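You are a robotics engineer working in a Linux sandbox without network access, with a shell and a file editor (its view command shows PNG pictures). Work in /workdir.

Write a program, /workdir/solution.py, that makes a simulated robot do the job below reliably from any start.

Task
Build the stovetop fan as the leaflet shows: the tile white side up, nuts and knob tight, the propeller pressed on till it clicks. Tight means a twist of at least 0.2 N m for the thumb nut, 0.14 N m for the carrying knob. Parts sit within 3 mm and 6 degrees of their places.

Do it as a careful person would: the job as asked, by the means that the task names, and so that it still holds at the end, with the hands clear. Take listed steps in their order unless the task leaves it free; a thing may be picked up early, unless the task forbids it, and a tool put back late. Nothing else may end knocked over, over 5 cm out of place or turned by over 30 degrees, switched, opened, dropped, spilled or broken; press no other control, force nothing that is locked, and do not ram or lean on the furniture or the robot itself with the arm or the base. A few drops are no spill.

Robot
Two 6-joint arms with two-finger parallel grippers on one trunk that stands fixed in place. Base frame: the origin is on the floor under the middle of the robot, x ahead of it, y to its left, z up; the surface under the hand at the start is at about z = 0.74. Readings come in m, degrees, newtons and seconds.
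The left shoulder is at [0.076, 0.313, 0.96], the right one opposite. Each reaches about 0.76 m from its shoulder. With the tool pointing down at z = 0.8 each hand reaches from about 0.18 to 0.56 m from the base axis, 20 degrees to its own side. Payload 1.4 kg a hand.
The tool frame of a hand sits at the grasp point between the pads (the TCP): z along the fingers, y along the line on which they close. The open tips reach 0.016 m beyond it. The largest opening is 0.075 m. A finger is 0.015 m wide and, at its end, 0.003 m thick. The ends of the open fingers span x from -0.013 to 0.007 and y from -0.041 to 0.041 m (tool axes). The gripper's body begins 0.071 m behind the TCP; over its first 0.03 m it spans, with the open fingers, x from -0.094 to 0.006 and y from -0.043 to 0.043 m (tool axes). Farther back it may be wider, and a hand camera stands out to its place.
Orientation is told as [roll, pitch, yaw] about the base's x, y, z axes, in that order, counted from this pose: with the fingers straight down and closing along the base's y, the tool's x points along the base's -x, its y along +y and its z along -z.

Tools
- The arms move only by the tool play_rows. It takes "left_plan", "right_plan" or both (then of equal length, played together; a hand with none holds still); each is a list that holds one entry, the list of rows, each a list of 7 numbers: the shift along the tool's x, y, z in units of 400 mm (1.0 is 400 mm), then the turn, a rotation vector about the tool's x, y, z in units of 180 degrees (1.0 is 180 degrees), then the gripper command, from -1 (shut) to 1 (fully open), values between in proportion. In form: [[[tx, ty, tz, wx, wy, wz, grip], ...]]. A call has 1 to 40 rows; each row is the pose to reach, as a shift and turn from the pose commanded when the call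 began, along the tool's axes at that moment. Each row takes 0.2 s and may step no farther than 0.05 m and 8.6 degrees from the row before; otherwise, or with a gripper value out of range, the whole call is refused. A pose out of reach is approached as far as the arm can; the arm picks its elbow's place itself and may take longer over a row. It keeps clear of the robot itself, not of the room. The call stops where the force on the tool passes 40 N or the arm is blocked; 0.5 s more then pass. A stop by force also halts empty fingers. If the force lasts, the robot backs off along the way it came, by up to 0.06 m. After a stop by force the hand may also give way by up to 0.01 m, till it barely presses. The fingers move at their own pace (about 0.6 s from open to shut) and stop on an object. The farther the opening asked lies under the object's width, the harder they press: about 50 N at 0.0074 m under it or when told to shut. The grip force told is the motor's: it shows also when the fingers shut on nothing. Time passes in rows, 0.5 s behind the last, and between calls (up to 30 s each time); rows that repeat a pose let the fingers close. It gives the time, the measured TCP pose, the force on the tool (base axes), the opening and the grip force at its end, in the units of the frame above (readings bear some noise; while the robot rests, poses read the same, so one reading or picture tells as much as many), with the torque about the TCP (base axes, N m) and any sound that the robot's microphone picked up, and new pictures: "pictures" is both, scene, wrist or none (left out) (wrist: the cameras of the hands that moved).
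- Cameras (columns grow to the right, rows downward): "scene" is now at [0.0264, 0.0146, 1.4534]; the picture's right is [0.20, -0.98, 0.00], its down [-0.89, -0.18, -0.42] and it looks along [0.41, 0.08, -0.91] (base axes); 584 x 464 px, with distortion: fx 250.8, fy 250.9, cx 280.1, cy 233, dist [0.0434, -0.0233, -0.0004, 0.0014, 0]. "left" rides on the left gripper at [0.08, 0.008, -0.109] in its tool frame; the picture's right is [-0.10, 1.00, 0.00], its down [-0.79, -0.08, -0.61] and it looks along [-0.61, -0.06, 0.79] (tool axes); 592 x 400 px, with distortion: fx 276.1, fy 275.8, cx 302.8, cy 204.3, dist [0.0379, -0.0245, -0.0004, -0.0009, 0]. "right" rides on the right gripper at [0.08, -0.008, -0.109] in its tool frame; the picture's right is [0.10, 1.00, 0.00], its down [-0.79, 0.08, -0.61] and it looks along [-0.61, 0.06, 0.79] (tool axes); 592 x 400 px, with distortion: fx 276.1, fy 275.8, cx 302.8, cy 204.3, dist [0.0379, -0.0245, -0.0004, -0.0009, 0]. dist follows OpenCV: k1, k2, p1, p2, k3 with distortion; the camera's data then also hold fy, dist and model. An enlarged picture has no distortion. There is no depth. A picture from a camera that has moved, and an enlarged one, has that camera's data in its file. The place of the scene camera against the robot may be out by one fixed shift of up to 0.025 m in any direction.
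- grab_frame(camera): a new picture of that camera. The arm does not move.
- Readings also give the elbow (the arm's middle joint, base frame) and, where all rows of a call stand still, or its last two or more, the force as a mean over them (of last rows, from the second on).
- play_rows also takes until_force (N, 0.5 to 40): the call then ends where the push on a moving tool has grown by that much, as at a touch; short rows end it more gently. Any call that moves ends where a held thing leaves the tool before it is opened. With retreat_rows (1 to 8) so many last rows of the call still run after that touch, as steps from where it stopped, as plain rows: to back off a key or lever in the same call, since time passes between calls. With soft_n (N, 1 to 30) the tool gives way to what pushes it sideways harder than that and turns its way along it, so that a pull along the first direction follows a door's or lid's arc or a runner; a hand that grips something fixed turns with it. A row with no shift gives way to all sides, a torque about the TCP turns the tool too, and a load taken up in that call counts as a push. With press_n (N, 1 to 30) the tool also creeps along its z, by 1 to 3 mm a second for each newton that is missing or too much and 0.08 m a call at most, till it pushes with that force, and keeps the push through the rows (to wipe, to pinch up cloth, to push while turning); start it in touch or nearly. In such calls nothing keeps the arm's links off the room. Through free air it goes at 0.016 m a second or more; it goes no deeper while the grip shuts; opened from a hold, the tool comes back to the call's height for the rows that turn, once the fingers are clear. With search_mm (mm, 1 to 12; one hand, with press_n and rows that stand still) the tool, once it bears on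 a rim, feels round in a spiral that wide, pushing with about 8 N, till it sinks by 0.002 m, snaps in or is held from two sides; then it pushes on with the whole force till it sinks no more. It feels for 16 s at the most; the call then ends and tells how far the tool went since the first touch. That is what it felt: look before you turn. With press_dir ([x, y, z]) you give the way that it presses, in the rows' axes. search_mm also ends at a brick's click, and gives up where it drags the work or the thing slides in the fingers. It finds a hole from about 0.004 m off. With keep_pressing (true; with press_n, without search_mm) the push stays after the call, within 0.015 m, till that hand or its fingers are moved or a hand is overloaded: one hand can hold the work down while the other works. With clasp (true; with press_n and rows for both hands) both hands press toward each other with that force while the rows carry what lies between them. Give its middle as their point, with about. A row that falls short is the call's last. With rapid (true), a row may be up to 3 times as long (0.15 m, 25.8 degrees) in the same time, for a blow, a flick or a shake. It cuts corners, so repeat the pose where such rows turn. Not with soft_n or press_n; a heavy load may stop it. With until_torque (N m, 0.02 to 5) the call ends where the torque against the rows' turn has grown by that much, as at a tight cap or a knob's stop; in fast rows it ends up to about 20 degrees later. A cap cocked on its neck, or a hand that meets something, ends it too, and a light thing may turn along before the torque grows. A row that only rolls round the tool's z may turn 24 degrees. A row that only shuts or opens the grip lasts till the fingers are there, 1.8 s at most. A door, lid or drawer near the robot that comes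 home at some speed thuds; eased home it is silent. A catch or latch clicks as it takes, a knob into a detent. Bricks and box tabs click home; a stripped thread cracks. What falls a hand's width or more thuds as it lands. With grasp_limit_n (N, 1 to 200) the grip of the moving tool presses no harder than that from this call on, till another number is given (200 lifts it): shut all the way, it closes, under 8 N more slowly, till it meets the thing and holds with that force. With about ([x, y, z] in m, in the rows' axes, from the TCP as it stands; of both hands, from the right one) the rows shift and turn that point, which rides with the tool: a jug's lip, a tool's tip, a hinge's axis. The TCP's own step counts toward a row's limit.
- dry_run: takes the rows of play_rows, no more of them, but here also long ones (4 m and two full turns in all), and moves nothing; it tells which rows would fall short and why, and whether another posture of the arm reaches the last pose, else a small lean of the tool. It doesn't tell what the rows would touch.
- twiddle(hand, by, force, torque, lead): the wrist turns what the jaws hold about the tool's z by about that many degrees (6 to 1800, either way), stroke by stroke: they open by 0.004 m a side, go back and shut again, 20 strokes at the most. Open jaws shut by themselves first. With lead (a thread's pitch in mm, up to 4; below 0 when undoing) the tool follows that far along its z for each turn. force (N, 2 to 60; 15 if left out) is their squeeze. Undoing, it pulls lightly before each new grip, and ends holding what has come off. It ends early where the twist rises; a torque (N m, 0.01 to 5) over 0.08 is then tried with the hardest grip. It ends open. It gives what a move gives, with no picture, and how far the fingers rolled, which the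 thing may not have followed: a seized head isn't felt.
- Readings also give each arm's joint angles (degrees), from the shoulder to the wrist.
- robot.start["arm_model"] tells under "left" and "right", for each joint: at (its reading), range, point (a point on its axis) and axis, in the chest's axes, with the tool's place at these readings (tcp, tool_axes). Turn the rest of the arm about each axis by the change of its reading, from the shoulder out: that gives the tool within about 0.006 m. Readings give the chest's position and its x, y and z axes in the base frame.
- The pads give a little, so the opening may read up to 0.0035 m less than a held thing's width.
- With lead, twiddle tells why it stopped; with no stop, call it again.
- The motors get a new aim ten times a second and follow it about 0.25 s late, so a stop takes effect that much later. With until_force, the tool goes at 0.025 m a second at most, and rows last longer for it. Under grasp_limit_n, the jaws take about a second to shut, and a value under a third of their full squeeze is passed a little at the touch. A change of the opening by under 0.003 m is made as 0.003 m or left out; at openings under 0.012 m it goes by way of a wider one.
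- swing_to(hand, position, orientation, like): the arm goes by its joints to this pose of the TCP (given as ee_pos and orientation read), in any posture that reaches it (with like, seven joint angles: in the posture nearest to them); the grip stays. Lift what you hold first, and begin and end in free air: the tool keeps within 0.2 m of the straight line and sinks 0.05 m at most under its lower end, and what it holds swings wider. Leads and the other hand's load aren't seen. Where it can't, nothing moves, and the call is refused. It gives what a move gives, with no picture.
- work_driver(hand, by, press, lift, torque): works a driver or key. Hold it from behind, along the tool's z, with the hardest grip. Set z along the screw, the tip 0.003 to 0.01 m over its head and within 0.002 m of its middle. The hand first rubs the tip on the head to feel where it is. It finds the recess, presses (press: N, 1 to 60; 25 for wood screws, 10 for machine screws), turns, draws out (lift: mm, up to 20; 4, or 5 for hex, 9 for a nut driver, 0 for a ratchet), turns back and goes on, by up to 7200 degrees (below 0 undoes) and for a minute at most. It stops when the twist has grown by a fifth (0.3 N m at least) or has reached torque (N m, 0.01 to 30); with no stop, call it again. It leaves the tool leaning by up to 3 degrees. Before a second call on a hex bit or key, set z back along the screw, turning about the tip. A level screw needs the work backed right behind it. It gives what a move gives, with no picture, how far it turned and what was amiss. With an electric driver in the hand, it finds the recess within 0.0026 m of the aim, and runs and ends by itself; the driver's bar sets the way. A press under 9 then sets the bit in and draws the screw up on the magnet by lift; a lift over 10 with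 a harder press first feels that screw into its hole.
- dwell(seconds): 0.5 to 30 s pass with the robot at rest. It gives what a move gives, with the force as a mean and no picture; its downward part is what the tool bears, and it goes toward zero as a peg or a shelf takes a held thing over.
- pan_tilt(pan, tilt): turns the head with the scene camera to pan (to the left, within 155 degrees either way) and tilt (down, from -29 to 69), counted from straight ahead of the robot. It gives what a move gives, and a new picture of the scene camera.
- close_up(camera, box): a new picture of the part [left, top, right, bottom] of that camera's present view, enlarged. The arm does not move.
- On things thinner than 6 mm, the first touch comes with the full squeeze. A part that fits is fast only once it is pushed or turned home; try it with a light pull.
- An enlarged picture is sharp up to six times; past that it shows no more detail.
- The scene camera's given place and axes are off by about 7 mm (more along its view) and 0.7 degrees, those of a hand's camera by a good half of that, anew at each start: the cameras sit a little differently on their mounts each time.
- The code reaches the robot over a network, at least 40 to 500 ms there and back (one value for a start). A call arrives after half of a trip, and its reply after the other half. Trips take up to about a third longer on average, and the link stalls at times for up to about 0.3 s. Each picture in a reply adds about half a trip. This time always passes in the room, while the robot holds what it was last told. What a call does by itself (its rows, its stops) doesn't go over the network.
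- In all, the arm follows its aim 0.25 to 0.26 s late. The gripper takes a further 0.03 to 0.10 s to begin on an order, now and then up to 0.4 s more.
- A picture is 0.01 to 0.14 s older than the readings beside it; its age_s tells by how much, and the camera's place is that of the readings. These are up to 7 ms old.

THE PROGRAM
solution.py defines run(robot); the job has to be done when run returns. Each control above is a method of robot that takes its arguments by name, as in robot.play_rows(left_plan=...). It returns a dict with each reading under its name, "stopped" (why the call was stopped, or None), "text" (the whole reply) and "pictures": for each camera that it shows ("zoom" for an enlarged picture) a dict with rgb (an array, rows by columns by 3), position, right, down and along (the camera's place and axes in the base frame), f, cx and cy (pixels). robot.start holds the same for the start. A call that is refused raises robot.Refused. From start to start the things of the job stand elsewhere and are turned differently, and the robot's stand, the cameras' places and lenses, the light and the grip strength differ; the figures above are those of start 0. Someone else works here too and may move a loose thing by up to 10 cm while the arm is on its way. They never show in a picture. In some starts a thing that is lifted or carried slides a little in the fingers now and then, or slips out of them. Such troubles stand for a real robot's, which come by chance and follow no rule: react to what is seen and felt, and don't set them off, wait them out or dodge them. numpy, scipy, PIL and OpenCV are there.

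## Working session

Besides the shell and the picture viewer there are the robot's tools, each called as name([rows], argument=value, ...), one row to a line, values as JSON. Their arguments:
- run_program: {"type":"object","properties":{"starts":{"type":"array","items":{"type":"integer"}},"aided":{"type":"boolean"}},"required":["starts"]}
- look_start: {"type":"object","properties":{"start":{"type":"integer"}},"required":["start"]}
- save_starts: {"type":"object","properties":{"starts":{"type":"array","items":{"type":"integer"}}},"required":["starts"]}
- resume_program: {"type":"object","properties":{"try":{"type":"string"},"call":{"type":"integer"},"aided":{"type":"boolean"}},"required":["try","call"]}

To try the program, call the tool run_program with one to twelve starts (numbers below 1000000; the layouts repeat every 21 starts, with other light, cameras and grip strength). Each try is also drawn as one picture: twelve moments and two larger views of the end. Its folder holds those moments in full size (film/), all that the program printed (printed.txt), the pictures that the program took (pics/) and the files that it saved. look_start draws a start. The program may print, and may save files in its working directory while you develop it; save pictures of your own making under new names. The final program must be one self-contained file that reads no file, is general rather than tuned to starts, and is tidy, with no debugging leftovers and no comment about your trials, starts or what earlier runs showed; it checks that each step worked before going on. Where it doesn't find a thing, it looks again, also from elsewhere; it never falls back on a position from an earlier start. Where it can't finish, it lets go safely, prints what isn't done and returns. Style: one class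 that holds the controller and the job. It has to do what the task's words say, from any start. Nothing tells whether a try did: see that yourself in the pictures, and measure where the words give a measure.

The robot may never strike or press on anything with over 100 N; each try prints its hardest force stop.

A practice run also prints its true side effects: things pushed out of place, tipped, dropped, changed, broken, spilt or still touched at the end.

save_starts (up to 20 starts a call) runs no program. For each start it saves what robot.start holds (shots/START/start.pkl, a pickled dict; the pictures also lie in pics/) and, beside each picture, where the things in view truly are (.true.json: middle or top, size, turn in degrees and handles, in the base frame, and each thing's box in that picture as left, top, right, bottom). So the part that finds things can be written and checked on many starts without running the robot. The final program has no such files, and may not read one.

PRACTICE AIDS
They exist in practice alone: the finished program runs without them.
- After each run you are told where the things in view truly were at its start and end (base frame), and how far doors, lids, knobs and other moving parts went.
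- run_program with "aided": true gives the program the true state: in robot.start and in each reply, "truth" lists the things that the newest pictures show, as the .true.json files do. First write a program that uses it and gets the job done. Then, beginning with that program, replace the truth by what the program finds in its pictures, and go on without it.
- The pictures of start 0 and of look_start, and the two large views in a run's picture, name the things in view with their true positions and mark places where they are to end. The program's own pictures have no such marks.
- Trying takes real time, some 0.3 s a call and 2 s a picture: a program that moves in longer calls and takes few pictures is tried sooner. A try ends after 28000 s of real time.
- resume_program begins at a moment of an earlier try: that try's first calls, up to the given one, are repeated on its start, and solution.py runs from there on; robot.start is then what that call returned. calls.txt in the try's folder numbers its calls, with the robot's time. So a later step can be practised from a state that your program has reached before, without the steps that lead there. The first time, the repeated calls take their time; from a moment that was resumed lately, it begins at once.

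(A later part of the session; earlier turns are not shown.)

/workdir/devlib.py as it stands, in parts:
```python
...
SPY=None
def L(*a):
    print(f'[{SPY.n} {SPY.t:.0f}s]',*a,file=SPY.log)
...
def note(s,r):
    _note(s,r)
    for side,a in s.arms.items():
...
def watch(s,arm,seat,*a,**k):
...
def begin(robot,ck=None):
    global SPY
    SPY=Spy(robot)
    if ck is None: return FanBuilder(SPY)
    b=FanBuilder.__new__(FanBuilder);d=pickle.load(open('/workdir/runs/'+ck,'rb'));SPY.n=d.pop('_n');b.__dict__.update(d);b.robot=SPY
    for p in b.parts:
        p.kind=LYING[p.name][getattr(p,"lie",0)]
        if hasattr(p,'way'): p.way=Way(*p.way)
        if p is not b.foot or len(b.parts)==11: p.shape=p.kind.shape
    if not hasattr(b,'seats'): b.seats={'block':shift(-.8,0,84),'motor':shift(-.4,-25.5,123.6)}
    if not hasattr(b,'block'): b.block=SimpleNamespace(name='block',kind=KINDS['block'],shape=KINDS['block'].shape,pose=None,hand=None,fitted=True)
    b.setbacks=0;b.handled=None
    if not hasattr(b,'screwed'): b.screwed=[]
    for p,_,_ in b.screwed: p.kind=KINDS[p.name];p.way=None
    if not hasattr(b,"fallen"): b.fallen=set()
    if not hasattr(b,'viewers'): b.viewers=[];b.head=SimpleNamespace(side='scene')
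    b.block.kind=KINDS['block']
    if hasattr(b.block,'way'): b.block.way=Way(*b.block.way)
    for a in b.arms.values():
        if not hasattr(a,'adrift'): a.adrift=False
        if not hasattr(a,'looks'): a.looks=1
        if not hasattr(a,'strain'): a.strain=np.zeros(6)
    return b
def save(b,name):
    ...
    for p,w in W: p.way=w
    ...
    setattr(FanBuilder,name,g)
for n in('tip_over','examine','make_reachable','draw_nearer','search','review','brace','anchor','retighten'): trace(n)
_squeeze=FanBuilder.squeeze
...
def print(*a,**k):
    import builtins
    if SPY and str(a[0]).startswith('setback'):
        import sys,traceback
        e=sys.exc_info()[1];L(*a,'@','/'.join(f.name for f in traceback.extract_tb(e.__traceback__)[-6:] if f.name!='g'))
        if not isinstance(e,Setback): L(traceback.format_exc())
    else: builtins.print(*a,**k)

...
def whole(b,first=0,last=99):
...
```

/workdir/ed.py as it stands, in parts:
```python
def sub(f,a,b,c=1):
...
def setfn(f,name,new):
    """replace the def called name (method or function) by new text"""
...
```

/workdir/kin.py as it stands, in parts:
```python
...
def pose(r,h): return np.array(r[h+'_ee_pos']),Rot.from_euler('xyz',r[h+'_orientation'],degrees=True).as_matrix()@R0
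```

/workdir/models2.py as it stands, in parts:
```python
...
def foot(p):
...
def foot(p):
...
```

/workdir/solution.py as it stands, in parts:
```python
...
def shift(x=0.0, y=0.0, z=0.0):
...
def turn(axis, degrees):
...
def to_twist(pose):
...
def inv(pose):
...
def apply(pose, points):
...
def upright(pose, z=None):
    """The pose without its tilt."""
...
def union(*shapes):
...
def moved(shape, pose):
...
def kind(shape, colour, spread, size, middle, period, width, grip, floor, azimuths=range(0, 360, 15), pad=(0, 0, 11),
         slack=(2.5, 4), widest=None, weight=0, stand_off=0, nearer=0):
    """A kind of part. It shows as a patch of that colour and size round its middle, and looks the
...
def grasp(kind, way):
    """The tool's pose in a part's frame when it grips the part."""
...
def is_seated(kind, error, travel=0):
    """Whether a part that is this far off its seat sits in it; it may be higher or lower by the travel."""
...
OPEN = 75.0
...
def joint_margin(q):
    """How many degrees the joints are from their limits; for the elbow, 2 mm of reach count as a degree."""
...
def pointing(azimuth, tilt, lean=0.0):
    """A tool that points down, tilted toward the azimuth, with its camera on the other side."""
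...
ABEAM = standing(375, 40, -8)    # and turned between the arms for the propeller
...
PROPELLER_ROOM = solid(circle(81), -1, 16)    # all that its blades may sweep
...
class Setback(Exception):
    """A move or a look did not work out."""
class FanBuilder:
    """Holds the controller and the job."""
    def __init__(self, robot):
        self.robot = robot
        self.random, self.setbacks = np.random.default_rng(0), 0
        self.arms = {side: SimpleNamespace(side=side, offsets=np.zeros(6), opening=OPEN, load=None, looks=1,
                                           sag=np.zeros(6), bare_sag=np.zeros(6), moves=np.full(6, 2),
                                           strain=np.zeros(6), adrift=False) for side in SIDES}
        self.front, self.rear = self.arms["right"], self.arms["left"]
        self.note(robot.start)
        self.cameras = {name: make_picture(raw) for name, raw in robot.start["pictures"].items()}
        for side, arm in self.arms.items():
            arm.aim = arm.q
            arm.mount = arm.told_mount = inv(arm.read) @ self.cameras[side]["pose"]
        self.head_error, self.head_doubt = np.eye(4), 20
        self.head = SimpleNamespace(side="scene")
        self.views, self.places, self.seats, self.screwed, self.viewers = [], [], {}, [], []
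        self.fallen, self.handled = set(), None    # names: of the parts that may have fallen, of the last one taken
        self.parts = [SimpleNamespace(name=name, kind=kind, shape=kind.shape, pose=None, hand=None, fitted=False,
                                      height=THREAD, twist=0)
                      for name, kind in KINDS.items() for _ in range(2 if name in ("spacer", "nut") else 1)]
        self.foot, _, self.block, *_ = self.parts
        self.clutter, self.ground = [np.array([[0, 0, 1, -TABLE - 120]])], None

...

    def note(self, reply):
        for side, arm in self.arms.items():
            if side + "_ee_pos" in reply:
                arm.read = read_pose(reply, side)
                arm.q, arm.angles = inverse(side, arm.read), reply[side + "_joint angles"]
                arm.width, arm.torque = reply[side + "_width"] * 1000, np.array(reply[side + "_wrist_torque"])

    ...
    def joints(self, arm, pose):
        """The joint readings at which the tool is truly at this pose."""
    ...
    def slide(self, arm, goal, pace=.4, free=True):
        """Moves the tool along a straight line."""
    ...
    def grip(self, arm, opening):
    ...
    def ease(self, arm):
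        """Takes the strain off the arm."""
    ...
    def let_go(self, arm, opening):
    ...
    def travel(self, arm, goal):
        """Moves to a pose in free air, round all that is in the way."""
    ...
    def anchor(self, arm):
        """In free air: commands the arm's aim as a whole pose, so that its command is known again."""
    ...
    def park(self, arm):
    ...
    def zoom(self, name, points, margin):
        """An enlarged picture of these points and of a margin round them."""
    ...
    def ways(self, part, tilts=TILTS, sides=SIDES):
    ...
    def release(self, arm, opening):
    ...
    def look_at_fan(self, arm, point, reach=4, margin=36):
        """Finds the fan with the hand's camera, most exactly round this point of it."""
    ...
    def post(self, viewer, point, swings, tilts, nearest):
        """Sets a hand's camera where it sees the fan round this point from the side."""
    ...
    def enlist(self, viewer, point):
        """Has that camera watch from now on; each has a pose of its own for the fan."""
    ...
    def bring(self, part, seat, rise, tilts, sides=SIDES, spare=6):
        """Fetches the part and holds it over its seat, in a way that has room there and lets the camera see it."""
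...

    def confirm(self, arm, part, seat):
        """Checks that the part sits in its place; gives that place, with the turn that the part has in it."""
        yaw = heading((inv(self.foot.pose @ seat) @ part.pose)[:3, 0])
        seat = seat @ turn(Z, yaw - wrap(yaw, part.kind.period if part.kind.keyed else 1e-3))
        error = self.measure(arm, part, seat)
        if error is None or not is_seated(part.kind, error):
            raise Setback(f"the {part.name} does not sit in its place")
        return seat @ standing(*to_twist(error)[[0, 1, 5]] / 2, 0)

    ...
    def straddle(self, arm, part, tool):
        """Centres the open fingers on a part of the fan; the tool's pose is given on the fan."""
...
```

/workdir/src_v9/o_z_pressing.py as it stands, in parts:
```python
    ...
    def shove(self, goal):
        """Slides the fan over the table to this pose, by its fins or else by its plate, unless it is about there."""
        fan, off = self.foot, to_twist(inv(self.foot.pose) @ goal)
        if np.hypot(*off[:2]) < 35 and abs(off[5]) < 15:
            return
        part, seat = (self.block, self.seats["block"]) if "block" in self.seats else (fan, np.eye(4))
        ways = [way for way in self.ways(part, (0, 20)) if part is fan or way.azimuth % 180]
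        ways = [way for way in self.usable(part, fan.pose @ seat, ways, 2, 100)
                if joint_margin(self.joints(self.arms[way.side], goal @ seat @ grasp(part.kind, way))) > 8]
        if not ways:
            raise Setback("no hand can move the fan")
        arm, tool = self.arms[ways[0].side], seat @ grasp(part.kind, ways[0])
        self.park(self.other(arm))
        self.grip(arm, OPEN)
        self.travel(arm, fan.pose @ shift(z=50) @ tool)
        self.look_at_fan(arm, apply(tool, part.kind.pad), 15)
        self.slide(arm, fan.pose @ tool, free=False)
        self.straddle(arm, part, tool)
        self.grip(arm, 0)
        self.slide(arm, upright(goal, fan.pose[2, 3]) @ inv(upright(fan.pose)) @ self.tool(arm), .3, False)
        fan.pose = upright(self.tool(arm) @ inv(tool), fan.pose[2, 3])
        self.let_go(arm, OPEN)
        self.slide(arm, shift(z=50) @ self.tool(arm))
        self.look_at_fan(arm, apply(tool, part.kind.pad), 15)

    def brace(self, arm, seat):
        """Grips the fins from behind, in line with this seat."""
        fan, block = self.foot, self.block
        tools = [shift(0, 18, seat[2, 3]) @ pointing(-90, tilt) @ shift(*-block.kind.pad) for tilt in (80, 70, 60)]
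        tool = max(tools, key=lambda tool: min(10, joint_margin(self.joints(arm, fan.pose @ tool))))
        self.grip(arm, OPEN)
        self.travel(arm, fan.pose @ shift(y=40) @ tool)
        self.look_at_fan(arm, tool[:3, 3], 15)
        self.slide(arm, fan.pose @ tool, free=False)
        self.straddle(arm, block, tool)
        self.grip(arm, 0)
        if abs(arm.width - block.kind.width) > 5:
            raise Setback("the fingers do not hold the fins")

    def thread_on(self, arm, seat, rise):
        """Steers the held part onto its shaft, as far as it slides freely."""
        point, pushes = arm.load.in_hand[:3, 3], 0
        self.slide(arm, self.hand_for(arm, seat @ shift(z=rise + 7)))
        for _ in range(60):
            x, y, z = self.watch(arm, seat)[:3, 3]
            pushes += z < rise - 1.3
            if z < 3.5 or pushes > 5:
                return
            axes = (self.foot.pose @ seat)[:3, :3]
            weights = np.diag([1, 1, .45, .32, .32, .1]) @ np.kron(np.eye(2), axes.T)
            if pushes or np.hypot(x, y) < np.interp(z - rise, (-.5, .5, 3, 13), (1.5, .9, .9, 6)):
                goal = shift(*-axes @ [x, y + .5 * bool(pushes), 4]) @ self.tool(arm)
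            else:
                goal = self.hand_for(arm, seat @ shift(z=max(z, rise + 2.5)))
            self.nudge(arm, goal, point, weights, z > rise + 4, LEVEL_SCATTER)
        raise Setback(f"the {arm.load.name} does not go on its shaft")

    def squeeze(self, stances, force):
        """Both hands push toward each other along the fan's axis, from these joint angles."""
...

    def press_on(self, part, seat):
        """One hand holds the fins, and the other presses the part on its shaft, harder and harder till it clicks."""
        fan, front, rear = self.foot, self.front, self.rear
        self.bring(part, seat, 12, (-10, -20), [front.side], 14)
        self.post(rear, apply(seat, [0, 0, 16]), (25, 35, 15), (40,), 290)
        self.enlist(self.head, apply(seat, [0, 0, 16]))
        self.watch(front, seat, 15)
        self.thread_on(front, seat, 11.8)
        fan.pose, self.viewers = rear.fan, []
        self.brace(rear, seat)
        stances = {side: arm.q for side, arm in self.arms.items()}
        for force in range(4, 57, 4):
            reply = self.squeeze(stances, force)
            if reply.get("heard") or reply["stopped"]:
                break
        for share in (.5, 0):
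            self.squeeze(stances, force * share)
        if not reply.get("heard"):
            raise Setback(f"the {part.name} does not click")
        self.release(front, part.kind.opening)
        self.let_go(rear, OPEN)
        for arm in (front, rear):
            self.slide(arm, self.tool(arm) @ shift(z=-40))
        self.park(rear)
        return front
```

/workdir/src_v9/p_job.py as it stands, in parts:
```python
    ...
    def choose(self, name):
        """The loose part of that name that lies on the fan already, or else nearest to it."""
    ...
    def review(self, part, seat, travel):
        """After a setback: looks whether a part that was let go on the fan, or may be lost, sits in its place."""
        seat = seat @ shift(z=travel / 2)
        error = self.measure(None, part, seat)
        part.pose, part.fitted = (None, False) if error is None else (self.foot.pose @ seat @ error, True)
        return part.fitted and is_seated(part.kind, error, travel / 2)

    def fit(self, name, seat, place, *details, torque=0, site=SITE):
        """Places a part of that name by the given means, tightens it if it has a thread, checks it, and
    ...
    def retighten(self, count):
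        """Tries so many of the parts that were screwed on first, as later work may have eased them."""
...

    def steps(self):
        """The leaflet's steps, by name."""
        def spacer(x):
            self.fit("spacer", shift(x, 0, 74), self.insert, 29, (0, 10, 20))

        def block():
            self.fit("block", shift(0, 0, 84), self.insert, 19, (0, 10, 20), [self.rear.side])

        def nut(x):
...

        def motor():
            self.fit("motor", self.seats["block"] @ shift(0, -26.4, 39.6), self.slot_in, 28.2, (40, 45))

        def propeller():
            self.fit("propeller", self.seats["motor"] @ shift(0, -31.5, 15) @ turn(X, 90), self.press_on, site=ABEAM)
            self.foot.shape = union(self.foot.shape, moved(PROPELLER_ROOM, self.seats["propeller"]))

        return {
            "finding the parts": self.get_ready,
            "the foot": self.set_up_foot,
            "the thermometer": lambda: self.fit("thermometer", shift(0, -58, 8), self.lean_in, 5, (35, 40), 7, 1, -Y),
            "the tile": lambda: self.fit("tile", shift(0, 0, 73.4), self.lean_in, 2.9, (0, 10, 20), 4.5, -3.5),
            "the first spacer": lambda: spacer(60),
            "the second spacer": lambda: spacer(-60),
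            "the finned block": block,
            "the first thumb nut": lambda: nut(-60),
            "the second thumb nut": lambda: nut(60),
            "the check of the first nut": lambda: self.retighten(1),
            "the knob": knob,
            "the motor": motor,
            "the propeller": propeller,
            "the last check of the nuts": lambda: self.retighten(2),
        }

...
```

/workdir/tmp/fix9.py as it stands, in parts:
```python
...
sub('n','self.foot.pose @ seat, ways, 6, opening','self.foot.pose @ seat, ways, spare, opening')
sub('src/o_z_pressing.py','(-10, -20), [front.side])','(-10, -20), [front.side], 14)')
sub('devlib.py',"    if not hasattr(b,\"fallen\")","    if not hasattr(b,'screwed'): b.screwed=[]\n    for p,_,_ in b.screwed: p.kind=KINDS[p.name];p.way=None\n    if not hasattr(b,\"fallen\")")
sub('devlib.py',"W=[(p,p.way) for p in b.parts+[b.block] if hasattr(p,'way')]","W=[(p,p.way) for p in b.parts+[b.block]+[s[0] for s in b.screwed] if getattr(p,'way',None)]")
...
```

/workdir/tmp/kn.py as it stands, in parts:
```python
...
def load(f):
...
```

View /workdir/tmp/a.png

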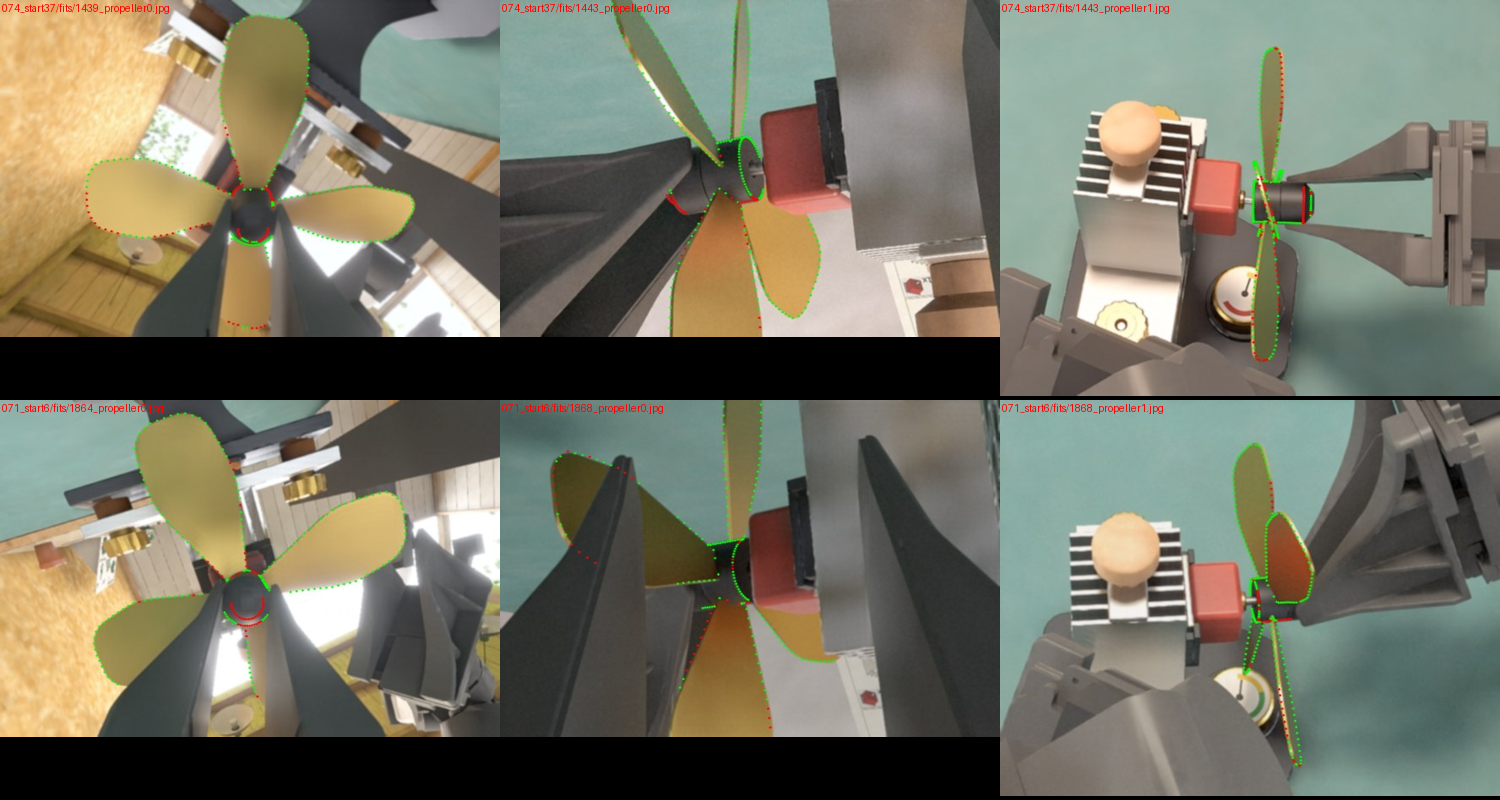

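```bash
cd /workdir && cat ed.py mk.sh
python3 - <<'EOF'
from ed import *
sub('k','''        self.random, self.setbacks = np.random.default_rng(0), 0
''','''        self.random, self.setbacks = np.random.default_rng(0), 0
        self.latched = False    # the propeller's catch snaps as it takes and pops as it gives
''')
sub('k','''    def note(self, reply):
''','''    def note(self, reply):
        sounds = reply.get("heard") or ""
        self.latched = (self.latched or "snap" in sounds) and "pop" not in sounds
''')
s=open('src/o_z_pressing.py').read()
a=s.index('    def brace(');b=s.index('    def thread_on(')
s=s[:a]+'''    def take_hold(self, arm, part, point, azimuth, rolls=(0,)):
        """Grips a part at this point of the fan, with a nearly level tool that points toward the azimuth."""
        fan = self.foot
        tools = [shift(*point) @ pointing(azimuth, tilt) @ turn(Z, roll) @ shift(*-part.kind.pad)
                 for tilt in (80, 70, 60) for roll in rolls]
        tool = max(tools, key=lambda tool: min(10, joint_margin(self.joints(arm, fan.pose @ tool))))
        self.grip(arm, part.kind.opening)
        self.travel(arm, fan.pose @ shift(*apply(turn(Z, azimuth), [-40, 0, 0])) @ tool)
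        self.look_at_fan(arm, tool[:3, 3], 15)
        self.slide(arm, fan.pose @ tool, free=False)
        self.straddle(arm, part, tool)
        self.grip(arm, 0)
        if abs(arm.width - part.kind.width) > 5:
            raise Setback(f"the fingers do not hold the {part.name}")

'''+s[b:]
a=s.index('    def press_on(')
s=s[:a]+'''    def click_home(self, part):
        """Presses the part between both hands, harder and harder till it clicks, and takes the fingers off it."""
        stances = {side: arm.q for side, arm in self.arms.items()}
        for force in range(4, 57, 4):
            if self.squeeze(stances, force)["stopped"] or self.latched:
                break
        clicked = self.latched
        for share in (.5, 0):
            self.squeeze(stances, force * share)
        if not clicked:
            raise Setback(f"the {part.name} does not click")
        (self.release if self.front.load else self.let_go)(self.front, part.kind.opening)

    def press_on(self, part, seat):
        """One hand holds the fins, and the other presses the part on its shaft till it stays in its catch."""
        fan, front, rear = self.foot, self.front, self.rear
        if part.fitted:
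            self.park(rear)
            self.take_hold(front, part, apply(seat, part.kind.grip), 90, (0, -30, 30))
        else:
            self.bring(part, seat, 12, (-10, -20), [front.side], 14)
            self.post(rear, apply(seat, [0, 0, 16]), (25, 35, 15), (40,), 290)
            self.enlist(self.head, apply(seat, [0, 0, 16]))
            self.watch(front, seat, 15)
            self.thread_on(front, seat, 11.8)
            fan.pose, self.viewers, self.latched = rear.fan, [], False
        self.take_hold(rear, self.block, [0, 18, seat[2, 3]], -90)
        self.click_home(part)
        for _ in range(3):
            if not self.latched:
                self.grip(front, 0)
                self.click_home(part)
        self.let_go(rear, OPEN)
        for arm in (front, rear):
            self.slide(arm, self.tool(arm) @ shift(z=-40))
        self.park(rear)
        return front
'''
open('src/o_z_pressing.py','w').write(s)
sub('n','''    def confirm(self, arm, part, seat):''','''    def is_home(self, part, error, travel=0):
        """Whether a part that was seen this far off its seat sits in it, and in its catch if it has one."""
        return error is not None and is_seated(part.kind, error, travel) and (self.latched or part.name != "propeller")

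    def confirm(self, arm, part, seat):''')
sub('n','''        if error is None or not is_seated(part.kind, error):''','''        if not self.is_home(part, error):''')
sub('p','''        return part.fitted and is_seated(part.kind, error, travel / 2)''','''        return self.is_home(part, error, travel / 2)''')
sub('p','''    def steps(self):''','''    def finish(self):
        """Presses the propeller on, tries the nuts once more, and checks that the propeller has stayed on."""
        fan, part, seat = self.foot, self.choose("propeller"), self.seats["motor"] @ shift(0, -31.5, 15) @ turn(X, 90)
        before = fan.shape, self.parts
        self.fit("propeller", seat, self.press_on, site=ABEAM)
        fan.shape = union(fan.shape, moved(PROPELLER_ROOM, seat))
        try:
            self.retighten(2)
        finally:    # till it has been seen again, it counts as a part by itself
            (fan.shape, self.parts), part.pose = before, fan.pose @ self.seats["propeller"]
        self.confirm(None, part, seat)

    def steps(self):''')
s=open('src/p_job.py').read()
a=s.index('        def propeller():');b=s.index('        return {\n')
s=s[:a]+s[b:]
s=s.replace('''            "the propeller": propeller,
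            "the last check of the nuts": lambda: self.retighten(2),
''','''            "the propeller and the last checks": self.finish,
''')
open('src/p_job.py','w').write(s)
d=open('devlib.py').read()
d=d.replace("'review','brace',","'review','take_hold','click_home',").replace("b.setbacks=0;b.handled=None","b.setbacks=0;b.handled=None;b.latched=getattr(b,'latched',False)")
open('devlib.py','w').write(d)
EOF
cat > dev_p.py <<'EOF'
def shot(b,tag):
    p=b.zoom('scene',apply(b.foot.pose,[[0,-62,138]]),32);cv2.imwrite(f'x{SPY.n:04d}_{tag}.jpg',p['image'][:,:,::-1].clip(0,255).astype(np.uint8))
_click=FanBuilder.click_home;FIRST=[1]
def rel(b): return np.round(to_twist(inv(b.tool(b.rear))@b.tool(b.front)),1)
def trial(b,p):
    f=b.front
    if not FIRST: return _click(b,p)
    FIRST.pop();shot(b,'before')
    _click(b,p);L('TRIAL first',b.latched,rel(b));shot(b,'open')
    for k in range(7):
        b.grip(f,0);L('TRIAL regrip',k,b.latched,f.width,rel(b))
        st={s:a.q for s,a in b.arms.items()}
        for F in (12,20,28,32,14,0): b.squeeze(st,F)
        shot(b,'held');b.ease(f);L('TRIAL eased',b.latched,rel(b));b.grip(f,p.kind.opening);L('TRIAL opened',k,b.latched,rel(b));shot(b,'open')
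    def pull():
        b.grip(f,0);st={s:a.q for s,a in b.arms.items()}
        for F in range(4,45,2):
            b.squeeze(st,-F)
            if not b.latched: break
        b.squeeze(st,0);shot(b,'pulled');L('TRIAL pulled',F,b.latched,f.width,rel(b))
    pull();_click(b,p);L('TRIAL pressed again',b.latched);shot(b,'again')
    pull();b.let_go(f,p.kind.opening);shot(b,'left');raise Setback('staged')
FanBuilder.click_home=trial
@guarded
def run(robot):
    b=begin(robot,'074_start37/s11.pkl');b.note(robot.start)
    for a in b.arms.values(): a.aim=a.q;b.anchor(a)
    whole(b,12)
EOF
./mk.sh && awk 'length>120' solution.py | wc -l && python3 -m pyflakes solution.py; ./mk.sh devlib.py dev_p.py && python3 -c "import ast;ast.parse(open('solution.py').read())"
```

```text
def sub(f,a,b,c=1):
    f=f if '.' in f else next(__import__('glob').iglob(f'src/{f}_*.py'))
    s=open(f).read(); assert a in s,(f,a); open(f,'w').write(s.replace(a,b) if c==0 else s.replace(a,b,c))
def setfn(f,name,new):
    """replace the def called name (method or function) by new text"""
    import re
    f=f if '.' in f else next(__import__('glob').iglob(f'src/{f}_*.py'))
    s=open(f).read();m=re.search(r'^( *)def '+name+r'\(',s,re.M);assert m,(f,name);ind=m.group(1)
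    e=re.search(r'\n+(?= {0,%d}\S)'%len(ind),s[m.end():]);end=m.end()+e.start() if e else len(s.rstrip('\n'))
    new=new.strip('\n')
    open(f,'w').write(s[:m.start()]+new+s[end:] if new else s[:m.start()].rstrip('\n')+s[end:])
#!/bin/bash
cd /workdir; python3 - "$@" <<'P'
import sys,glob
parts=[open(f).read().rstrip('\n') for f in sorted(glob.glob('src/*.py'))]
out=''
for p in parts: out+=('' if not out else '\n\n' if p.startswith('    ') else '\n\n\n')+p
open('built.py','w').write(out+'\n')
for f in sys.argv[1:]: out+='\n\n\n'+open(f).read()
open('solution.py','w').write(out.rstrip('\n')+'\n')
P
0
python3.13: No module named pyflakes
```

```bash
cd /workdir && python3 - <<'EOF'
from ed import *
sub('src/o_z_pressing.py','''        arm, tool = self.arms[ways[0].side], seat @ grasp(part.kind, ways[0])
''','''        arm, tool = self.arms[ways[0].side], seat @ grasp(part.kind, ways[0])
        riders = [(rider, inv(fan.pose) @ rider.pose) for rider in self.parts if rider.fitted and rider is not fan]
''')
sub('src/o_z_pressing.py','''        fan.pose = upright(self.tool(arm) @ inv(tool), fan.pose[2, 3])
''','''        fan.pose = upright(self.tool(arm) @ inv(tool), fan.pose[2, 3])
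        for rider, place in riders:
            rider.pose = fan.pose @ place
''')
EOF
grep -n "fitted" src/*.py | cut -c1-170; ./mk.sh && awk 'length>120' solution.py | wc -l; ./mk.sh devlib.py dev_p.py && python3 -c "import ast;ast.parse(open('solution.py').read())"
```

```text
src/k_motion.py:47:        self.parts = [SimpleNamespace(name=name, kind=kind, shape=kind.shape, pose=None, hand=None, fitted=False,
src/l_looking.py:86:            part.pose = part.pose if part.fitted else None
src/l_looking.py:88:            if not part.fitted or part is self.foot and not any(self.sight(part, "scene", reach) for reach in (8, 80)):
src/m_handling.py:6:        on_fan = self.foot.fitted and part is not self.foot and abs(x) < 75 and -87 < y < 50
src/m_handling.py:99:        others = [other for other in self.parts if other is not part and not other.fitted and other.pose is not None]
src/m_handling.py:205:        part.hand, part.way, part.width, part.clarity, part.fitted, arm.load = arm, way, arm.width, .8, False, part
src/m_handling.py:244:        part.pose, part.fitted = upright(part.pose, TABLE), False
src/m_handling.py:250:        part.pose, part.hand, part.fitted, arm.load = self.tool(arm) @ part.in_hand, None, True, None
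src/m_handling.py:266:        self.foot.fitted = True
src/o_z_pressing.py:15:        riders = [(rider, inv(fan.pose) @ rider.pose) for rider in self.parts if rider.fitted and rider is not fan]
src/o_z_pressing.py:94:        if part.fitted:
src/p_job.py:25:        part.pose, part.fitted = (None, False) if error is None else (self.foot.pose @ seat @ error, True)
src/p_job.py:32:        doubtful = part.fitted or part.pose is None or self.setbacks % 4 == 3
src/p_job.py:35:            if not part.fitted:
0
```

resume_program(try="074_start37", call=1305, aided=true)

```text
start 37: the program ran to its end; ended at 3146 s after 500 calls; force stops 0; side effects: none; picture: runs/078_start37/film.png
truly, at the start (base frame, m): fan foot middle [0.412, 0.128, 0.791], turned -35.0 degrees; round thermometer middle [0.457, 0.362, 0.747], turned 119.0 degrees; thermo tile middle [0.762, 0.379, 0.745], turned -59.0 degrees; finned block middle [0.62, 0.158, 0.79], turned 179.0 degrees; fan motor middle [0.401, -0.014, 0.755], turned -62.0 degrees; insulating spacer middle [0.664, 0.273, 0.745], turned -164.0 degrees; insulating spacer middle [0.533, 0.353, 0.745], turned -90.0 degrees; thumb nut middle [0.458, -0.09, 0.747], turned 153.0 degrees; thumb nut middle [0.531, -0.249, 0.747], turned 81.0 degrees; carrying knob middle [0.5, 0.5, 0.754], turned -60.0 degrees; propeller middle [0.728, -0.3, 0.755], turned -96.0 degrees
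truly, at the end (base frame, m): fan foot middle [0.367, 0.014, 0.791], turned -10.0 degrees; round thermometer middle [0.361, -0.025, 0.755], turned 141.0 degrees; thermo tile middle [0.37, 0.033, 0.819], turned -100.0 degrees; finned block middle [0.371, 0.029, 0.874], turned -10.0 degrees; fan motor middle [0.363, -0.015, 0.878], turned -10.0 degrees; insulating spacer middle [0.43, 0.022, 0.819], turned 90.0 degrees; thumb nut middle [0.311, 0.043, 0.838], turned 138.0 degrees; carrying knob middle [0.371, 0.033, 0.93], turned -99.0 degrees; propeller middle [0.37, -0.058, 0.803], turned -94.0 degrees
FAILED the propeller and the last checks
```

```bash
cd /workdir && grep -v "  fit \|    mv \|WATCH" runs/078_start37/log.txt | grep -v "SQUEEZE [0-9.]* None" | cut -c1-230 | head -130
```

```text
[1305 0s] ANCHOR
[1306 2242s] ANCHOR
[1307 2242s] STEP 12 the propeller and the last checks cpu 3
[1333 2276s] PICK propeller ('right', 0, 50) [ 728.4  -296.91]
[1356 2314s] PICK propeller ('right', 90, -10) [ 541.39 -281.52]
[1433 2389s] TAKE_HOLD block
[1446 2414s] CLICK_HOME propeller
[1453 2433s] ODD play_rows {'heard': 'snap'}
[1453 2433s] SQUEEZE 28 snap [ -4.8 -21.2   0. ] [ 3.3 21.1 -0.1] [-31.6   4.   97.6]
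[1457 2441s] TRIAL first True [-36.8   2.7 105.9 169.1  17.2  43.3]
[1459 2443s] TRIAL regrip 0 True 20.5 [-36.6   2.  105.9 169.1  17.   43.1]
[1467 2460s] TRIAL eased True [-36.1   1.5 105.4 169.1  16.8  43.2]
[1468 2461s] TRIAL opened 0 True [-36.3   1.5 105.5 169.1  16.8  43.2]
[1470 2462s] TRIAL regrip 1 True 20.6 [-36.5   1.5 105.7 169.2  16.7  43.1]
[1478 2480s] TRIAL eased True [-36.3   2.2 104.6 169.1  16.3  43.1]
[1479 2482s] TRIAL opened 1 True [-36.4   2.3 104.7 169.1  16.2  43.1]
[1481 2483s] TRIAL regrip 2 True 20.6 [-36.4   2.  104.6 169.   16.1  43. ]
[1489 2500s] TRIAL eased True [-36.9   1.1 104.4 169.   15.7  43.2]
[1490 2502s] TRIAL opened 2 True [-37.1   1.6 105.  169.2  15.6  43.1]
[1492 2503s] TRIAL regrip 3 True 20.6 [-37.1   1.1 105.  169.1  15.6  43.1]
[1500 2520s] TRIAL eased True [-36.7   1.4 104.2 169.1  15.2  43.2]
[1501 2521s] TRIAL opened 3 True [-36.9   1.5 104.1 169.1  15.2  43.1]
[1503 2523s] TRIAL regrip 4 True 20.6 [-36.9   1.  103.9 169.   15.2  43.1]
[1511 2540s] TRIAL eased True [-37.5   2.  104.6 169.2  14.9  43.3]
[1512 2541s] TRIAL opened 4 True [-37.5   1.8 104.5 169.1  14.8  43.2]
[1514 2542s] TRIAL regrip 5 True 20.6 [-37.6   1.3 104.5 169.   14.7  43.2]
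[1522 2560s] TRIAL eased True [-37.5   1.7 103.5 169.   14.2  43.4]
[1523 2562s] TRIAL opened 5 True [-37.5   1.9 103.8 169.   14.2  43.3]
[1525 2563s] TRIAL regrip 6 True 20.6 [-37.7   1.7 104.  169.   14.1  43.2]
[1533 2580s] TRIAL eased True [-37.7   2.4 103.5 169.   13.8  43.5]
[1534 2582s] TRIAL opened 6 True [-37.7   2.2 103.5 169.1  13.7  43.5]
[1537 2586s] SQUEEZE -4 None [-1.3  2.5  1.9] [-0.7 -3.1  1.6] [-38.9   1.6 105.5]
[1538 2589s] SQUEEZE -6 None [-1.1  4.9  1.8] [-2.1 -4.7  0.3] [-39.9   1.9 106.1]
[1539 2592s] SQUEEZE -8 None [-0.9  4.8  2. ] [-2.7 -6.8  0.9] [-40.5   1.7 106.5]
[1540 2594s] SQUEEZE -10 None [0.2 7.6 1.2] [-3.8 -8.7  0.2] [-41.1   1.5 106.8]
[1541 2597s] SQUEEZE -12 None [-0.2  8.9  2.6] [ -0.2 -10.4   1.2] [-41.3   1.5 107.4]
[1542 2600s] SQUEEZE -14 None [-0.9 10.6  2.8] [ -0.9 -11.1   1.1] [-41.7   1.4 107.6]
[1543 2602s] SQUEEZE -16 None [ 0.5 12.2  1.7] [ -2.7 -13.4   1.4] [-42.    1.2 108.2]
[1544 2605s] SQUEEZE -18 None [ 0.3 14.9  3.6] [ -2.6 -15.2   1. ] [-42.3   0.8 108.7]
[1545 2608s] SQUEEZE -20 None [ 0.2 17.   2.1] [ -3.2 -18.1   0.6] [-42.7   0.8 109.2]
[1546 2610s] SQUEEZE -22 None [ 0.8 18.6  4.2] [ -4.7 -20.3   1.5] [-43.4   0.9 109.8]
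[1547 2613s] ODD play_rows {'heard': 'pop'}
[1547 2613s] SQUEEZE -24 pop [-0.7  0.1  1.1] [-1.7 -3.8  4.7] [-35.5 -26.4 176.8]
[1549 2616s] TRIAL pulled 24 False 20.299999999999997 [-31.6  -5.8 123.6 171.6   8.8  49.8]
[1549 2616s] CLICK_HOME propeller
[1563 2652s] play_rows {} -> stops so far: 1 | stopped in row 4 (left hand): the arm was blocked; the commanded pose is now the measured one
[1565 2657s] setback: the propeller does not click @ finish/fit/press_on/trial/click_home
[1572 2674s] ANCHOR
[1575 2683s] ANCHOR
[1586 2686s] REVIEW propeller
[1593 2705s] MEASURE propeller None
[1593 2705s] SEARCH propeller
[1608 2747s] setback: the propeller is not to be seen @ attempt/finish/fit/make_ready/search
[1620 2753s] REVIEW propeller
[1626 2771s] MEASURE propeller None
[1626 2771s] SEARCH propeller
[1640 2812s] setback: the propeller is not to be seen @ attempt/finish/fit/make_ready/search
[1652 2818s] REVIEW propeller
[1658 2837s] MEASURE propeller None
[1658 2837s] SEARCH propeller
[1672 2878s] setback: the propeller is not to be seen @ attempt/finish/fit/make_ready/search
[1684 2884s] REVIEW propeller
[1690 2902s] MEASURE propeller None
[1690 2902s] SEARCH propeller
[1704 2943s] setback: the propeller is not to be seen @ attempt/finish/fit/make_ready/search
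[1716 2949s] REVIEW propeller
[1722 2968s] MEASURE propeller None
[1722 2968s] SEARCH propeller
[1736 3009s] setback: the propeller is not to be seen @ attempt/finish/fit/make_ready/search
[1748 3015s] REVIEW propeller
[1754 3033s] MEASURE propeller None
[1754 3033s] SEARCH propeller
[1768 3074s] setback: the propeller is not to be seen @ attempt/finish/fit/make_ready/search
[1780 3080s] REVIEW propeller
[1786 3098s] MEASURE propeller None
[1786 3098s] SEARCH propeller
[1800 3139s] setback: the propeller is not to be seen @ attempt/finish/fit/make_ready/search
[1801 3139s] TRUE the propeller and the last checks [0.367, 0.014, 0.791] -10.0 therm 1,-58,15 y151 t0 | tile -0,1,79 y-90 t0 | block 1,-3,134 y0 t0 | motor 1,-48,138 y0 t92 | space 61,0,79 y100 t0 | nut -60,0,98 y148 t0 | knob 1,
[1801 3139s] FAILED the propeller and the last checks
[1805 3146s] TRUE end [0.367, 0.014, 0.791] -10.0 therm 1,-58,15 y151 t0 | tile -0,1,79 y-90 t0 | block 1,-3,134 y0 t0 | motor 1,-48,138 y0 t92 | space 61,0,79 y100 t0 | nut -60,0,98 y148 t0 | knob 1,1,190 y-89 t0 | prope 15,-89,6
```

```bash
cd /workdir && ls runs/078_start37/x*.jpg | wc -l && python3 - <<'EOF'
import glob
from PIL import Image, ImageDraw
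fs=sorted(glob.glob('/workdir/runs/078_start37/x*.jpg'))
im=Image.new('RGB',(5*290,4*230))
for i,f in enumerate(fs[:20]):
    a=Image.open(f).convert('RGB');a.thumbnail((290,230));ImageDraw.Draw(a).text((2,2),f.split('/')[-1],fill='red');im.paste(a,(i%5*290,i//5*230))
im.save('/workdir/tmp/a.png')
EOF
```

```text
17
```

View /workdir/tmp/a.png

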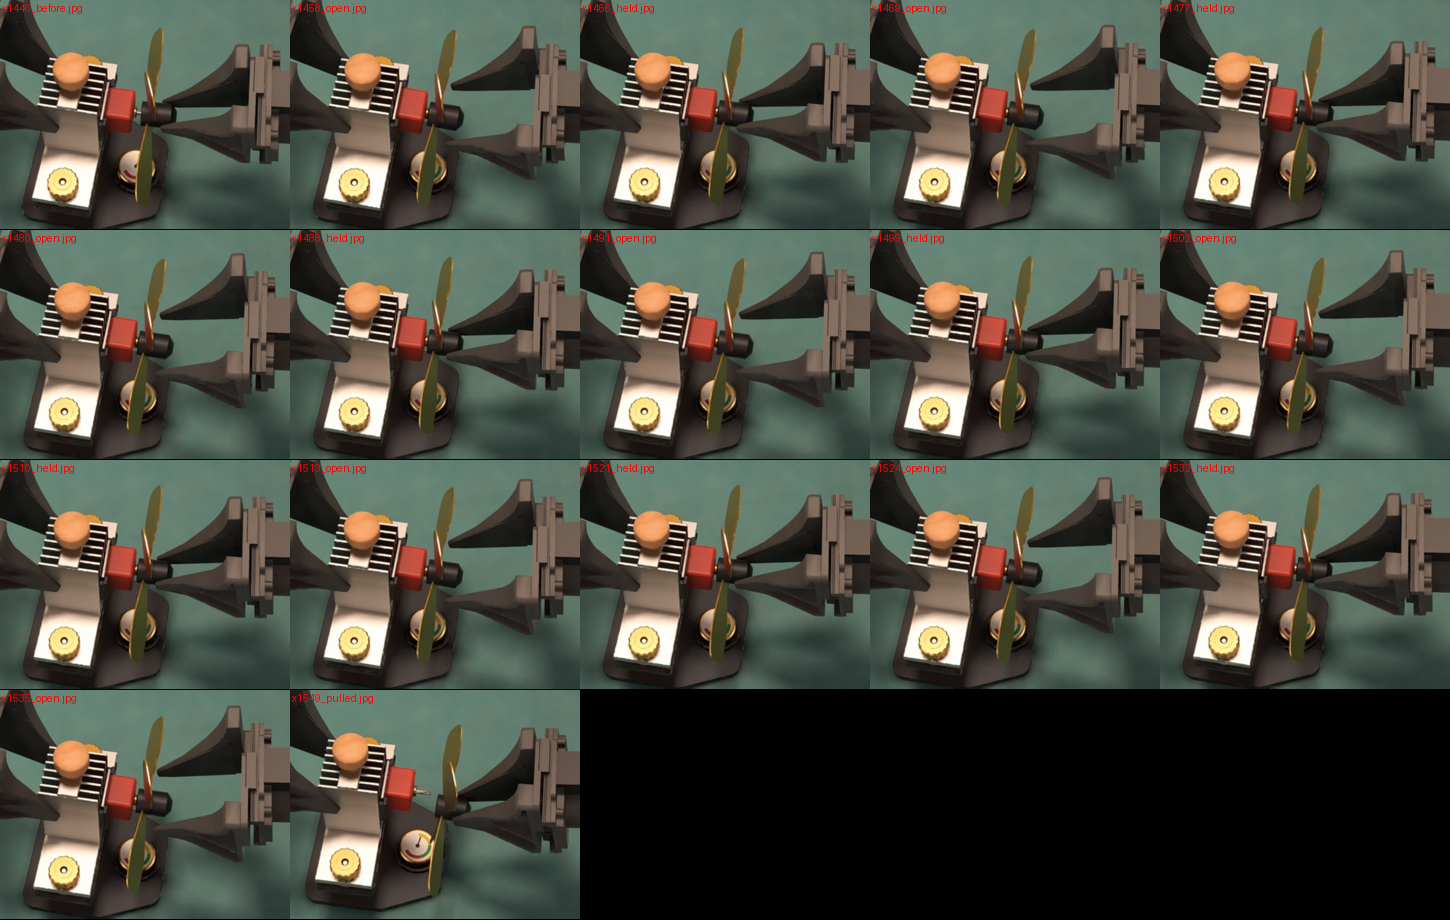

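```bash
cd /workdir && python3 - <<'EOF'
from ed import *
f='src/o_z_pressing.py'
setfn(f,'click_home','''    def click_home(self, part):
        """Presses the part between both hands, harder and harder till it clicks, and opens the fingers
        round it. If it leaves its catch as they open, they take it again."""
        for _ in range(3):
            stances = {side: arm.q for side, arm in self.arms.items()}
            for force in range(4, 57, 4):
                if self.squeeze(stances, force)["stopped"] or self.latched:
                    break
            clicked = self.latched
            for share in (.5, 0):
                self.squeeze(stances, force * share)
            if not clicked:
                raise Setback(f"the {part.name} does not click")
            self.let_go(self.front, part.kind.opening)
            if self.latched:
                return
            print(f"setback: the {part.name} has left its catch")
            self.grip(self.front, 0)
        raise Setback(f"the {part.name} does not stay in its catch")
''')
sub(f,'''        for _ in range(3):
            if not self.latched:
                self.grip(front, 0)
                self.click_home(part)
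''','''        if front.load is not None:
            self.release(front, part.kind.opening)
''')
d=open('devlib.py').read()
d=d.replace("e=sys.exc_info()[1];L(","e=sys.exc_info()[1]\n        if e is None: return L(*a)\n        L(")
open('devlib.py','w').write(d)
EOF
sed -n '/def click_home/,$p' src/o_z_pressing.py
cat > dev_p.py <<'EOF'
def shot(b,tag):
    p=b.zoom('scene',apply(b.foot.pose,[[0,-62,138]]),32);cv2.imwrite(f'x{SPY.n:04d}_{tag}.jpg',p['image'][:,:,::-1].clip(0,255).astype(np.uint8))
_let=FanBuilder.let_go;N=[0]
def lever(b):
    f=b.front;T=b.tool(f);pad=shift(0,0,11)
    for ax in (X,Z):
        for a in (3,-3,6,-6,9,-9,13,-13):
            b.slide(f,T@pad@turn(ax,a)@inv(pad),.4,False);L('LEVER',ax,a,b.latched,f.force,f.torque,np.round(to_twist(inv(T)@b.tool(f)),1))
            if not b.latched: break
        b.slide(f,T,.4,False)
        if not b.latched: return
def let_go(b,arm,opening):
    if arm is b.front and arm.load is not None and arm.load.name=='propeller' and b.latched and N[0]<2:
        N[0]+=1;shot(b,'clicked');lever(b);_let(b,arm,opening);shot(b,'levered')
        if N[0]==2:
            b.release(arm,opening);raise Setback('staged')
        return
    _let(b,arm,opening)
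FanBuilder.let_go=let_go
_search2=FanBuilder.search
def search(b,p):
    raise KeyboardInterrupt if N.append(0) or len(N)>2 else Setback('no search')
FanBuilder.search=search
@guarded
def run(robot):
    b=begin(robot,'074_start37/s11.pkl');b.note(robot.start)
    for a in b.arms.values(): a.aim=a.q;b.anchor(a)
    try: whole(b,12)
    except KeyboardInterrupt: print('gave up')
EOF
./mk.sh && awk 'length>120' solution.py | wc -l; ./mk.sh devlib.py dev_p.py && python3 -c "import ast;ast.parse(open('solution.py').read())"
```

```text
    def click_home(self, part):
        """Presses the part between both hands, harder and harder till it clicks, and opens the fingers
        round it. If it leaves its catch as they open, they take it again."""
        for _ in range(3):
            stances = {side: arm.q for side, arm in self.arms.items()}
            for force in range(4, 57, 4):
                if self.squeeze(stances, force)["stopped"] or self.latched:
                    break
            clicked = self.latched
            for share in (.5, 0):
                self.squeeze(stances, force * share)
            if not clicked:
                raise Setback(f"the {part.name} does not click")
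            self.let_go(self.front, part.kind.opening)
            if self.latched:
                return
            print(f"setback: the {part.name} has left its catch")
            self.grip(self.front, 0)
        raise Setback(f"the {part.name} does not stay in its catch")

    def press_on(self, part, seat):
        """One hand holds the fins, and the other presses the part on its shaft till it stays in its catch."""
        fan, front, rear = self.foot, self.front, self.rear
        if part.fitted:
            self.park(rear)
            self.take_hold(front, part, apply(seat, part.kind.grip), 90, (0, -30, 30))
        else:
            self.bring(part, seat, 12, (-10, -20), [front.side], 14)
            self.post(rear, apply(seat, [0, 0, 16]), (25, 35, 15), (40,), 290)
            self.enlist(self.head, apply(seat, [0, 0, 16]))
            self.watch(front, seat, 15)
            self.thread_on(front, seat, 11.8)
            fan.pose, self.viewers, self.latched = rear.fan, [], False
        self.take_hold(rear, self.block, [0, 18, seat[2, 3]], -90)
        self.click_home(part)
        if front.load is not None:
            self.release(front, part.kind.opening)
        self.let_go(rear, OPEN)
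        for arm in (front, rear):
            self.slide(arm, self.tool(arm) @ shift(z=-40))
        self.park(rear)
        return front
0
```

resume_program(try="074_start37", call=1305, aided=true)

```text
start 37: the program ran to its end; ended at 2699 s after 303 calls; force stops 0; side effects: none; picture: runs/079_start37/film.png
truly, at the start (base frame, m): fan foot middle [0.412, 0.128, 0.791], turned -35.0 degrees; round thermometer middle [0.457, 0.362, 0.747], turned 119.0 degrees; thermo tile middle [0.762, 0.379, 0.745], turned -59.0 degrees; finned block middle [0.62, 0.158, 0.79], turned 179.0 degrees; fan motor middle [0.401, -0.014, 0.755], turned -62.0 degrees; insulating spacer middle [0.664, 0.273, 0.745], turned -164.0 degrees; insulating spacer middle [0.533, 0.353, 0.745], turned -90.0 degrees; thumb nut middle [0.458, -0.09, 0.747], turned 153.0 degrees; thumb nut middle [0.531, -0.249, 0.747], turned 81.0 degrees; carrying knob middle [0.5, 0.5, 0.754], turned -60.0 degrees; propeller middle [0.728, -0.3, 0.755], turned -96.0 degrees
truly, at the end (base frame, m): fan foot middle [0.33, 0.009, 0.791], turned -45.0 degrees; round thermometer middle [0.302, -0.02, 0.755], turned 106.0 degrees; thermo tile middle [0.342, 0.022, 0.819], turned -135.0 degrees; finned block middle [0.341, 0.019, 0.874], turned -45.0 degrees; fan motor middle [0.31, -0.012, 0.878], turned -45.0 degrees; insulating spacer middle [0.3, 0.065, 0.819], turned 160.0 degrees; thumb nut middle [0.3, 0.064, 0.838], turned 102.0 degrees; thumb nut middle [0.386, -0.021, 0.838], turned 175.0 degrees; carrying knob middle [0.344, 0.021, 0.93], turned -135.0 degrees; propeller middle [0.293, -0.029, 0.877], turned -41.0 degrees
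DONE
```

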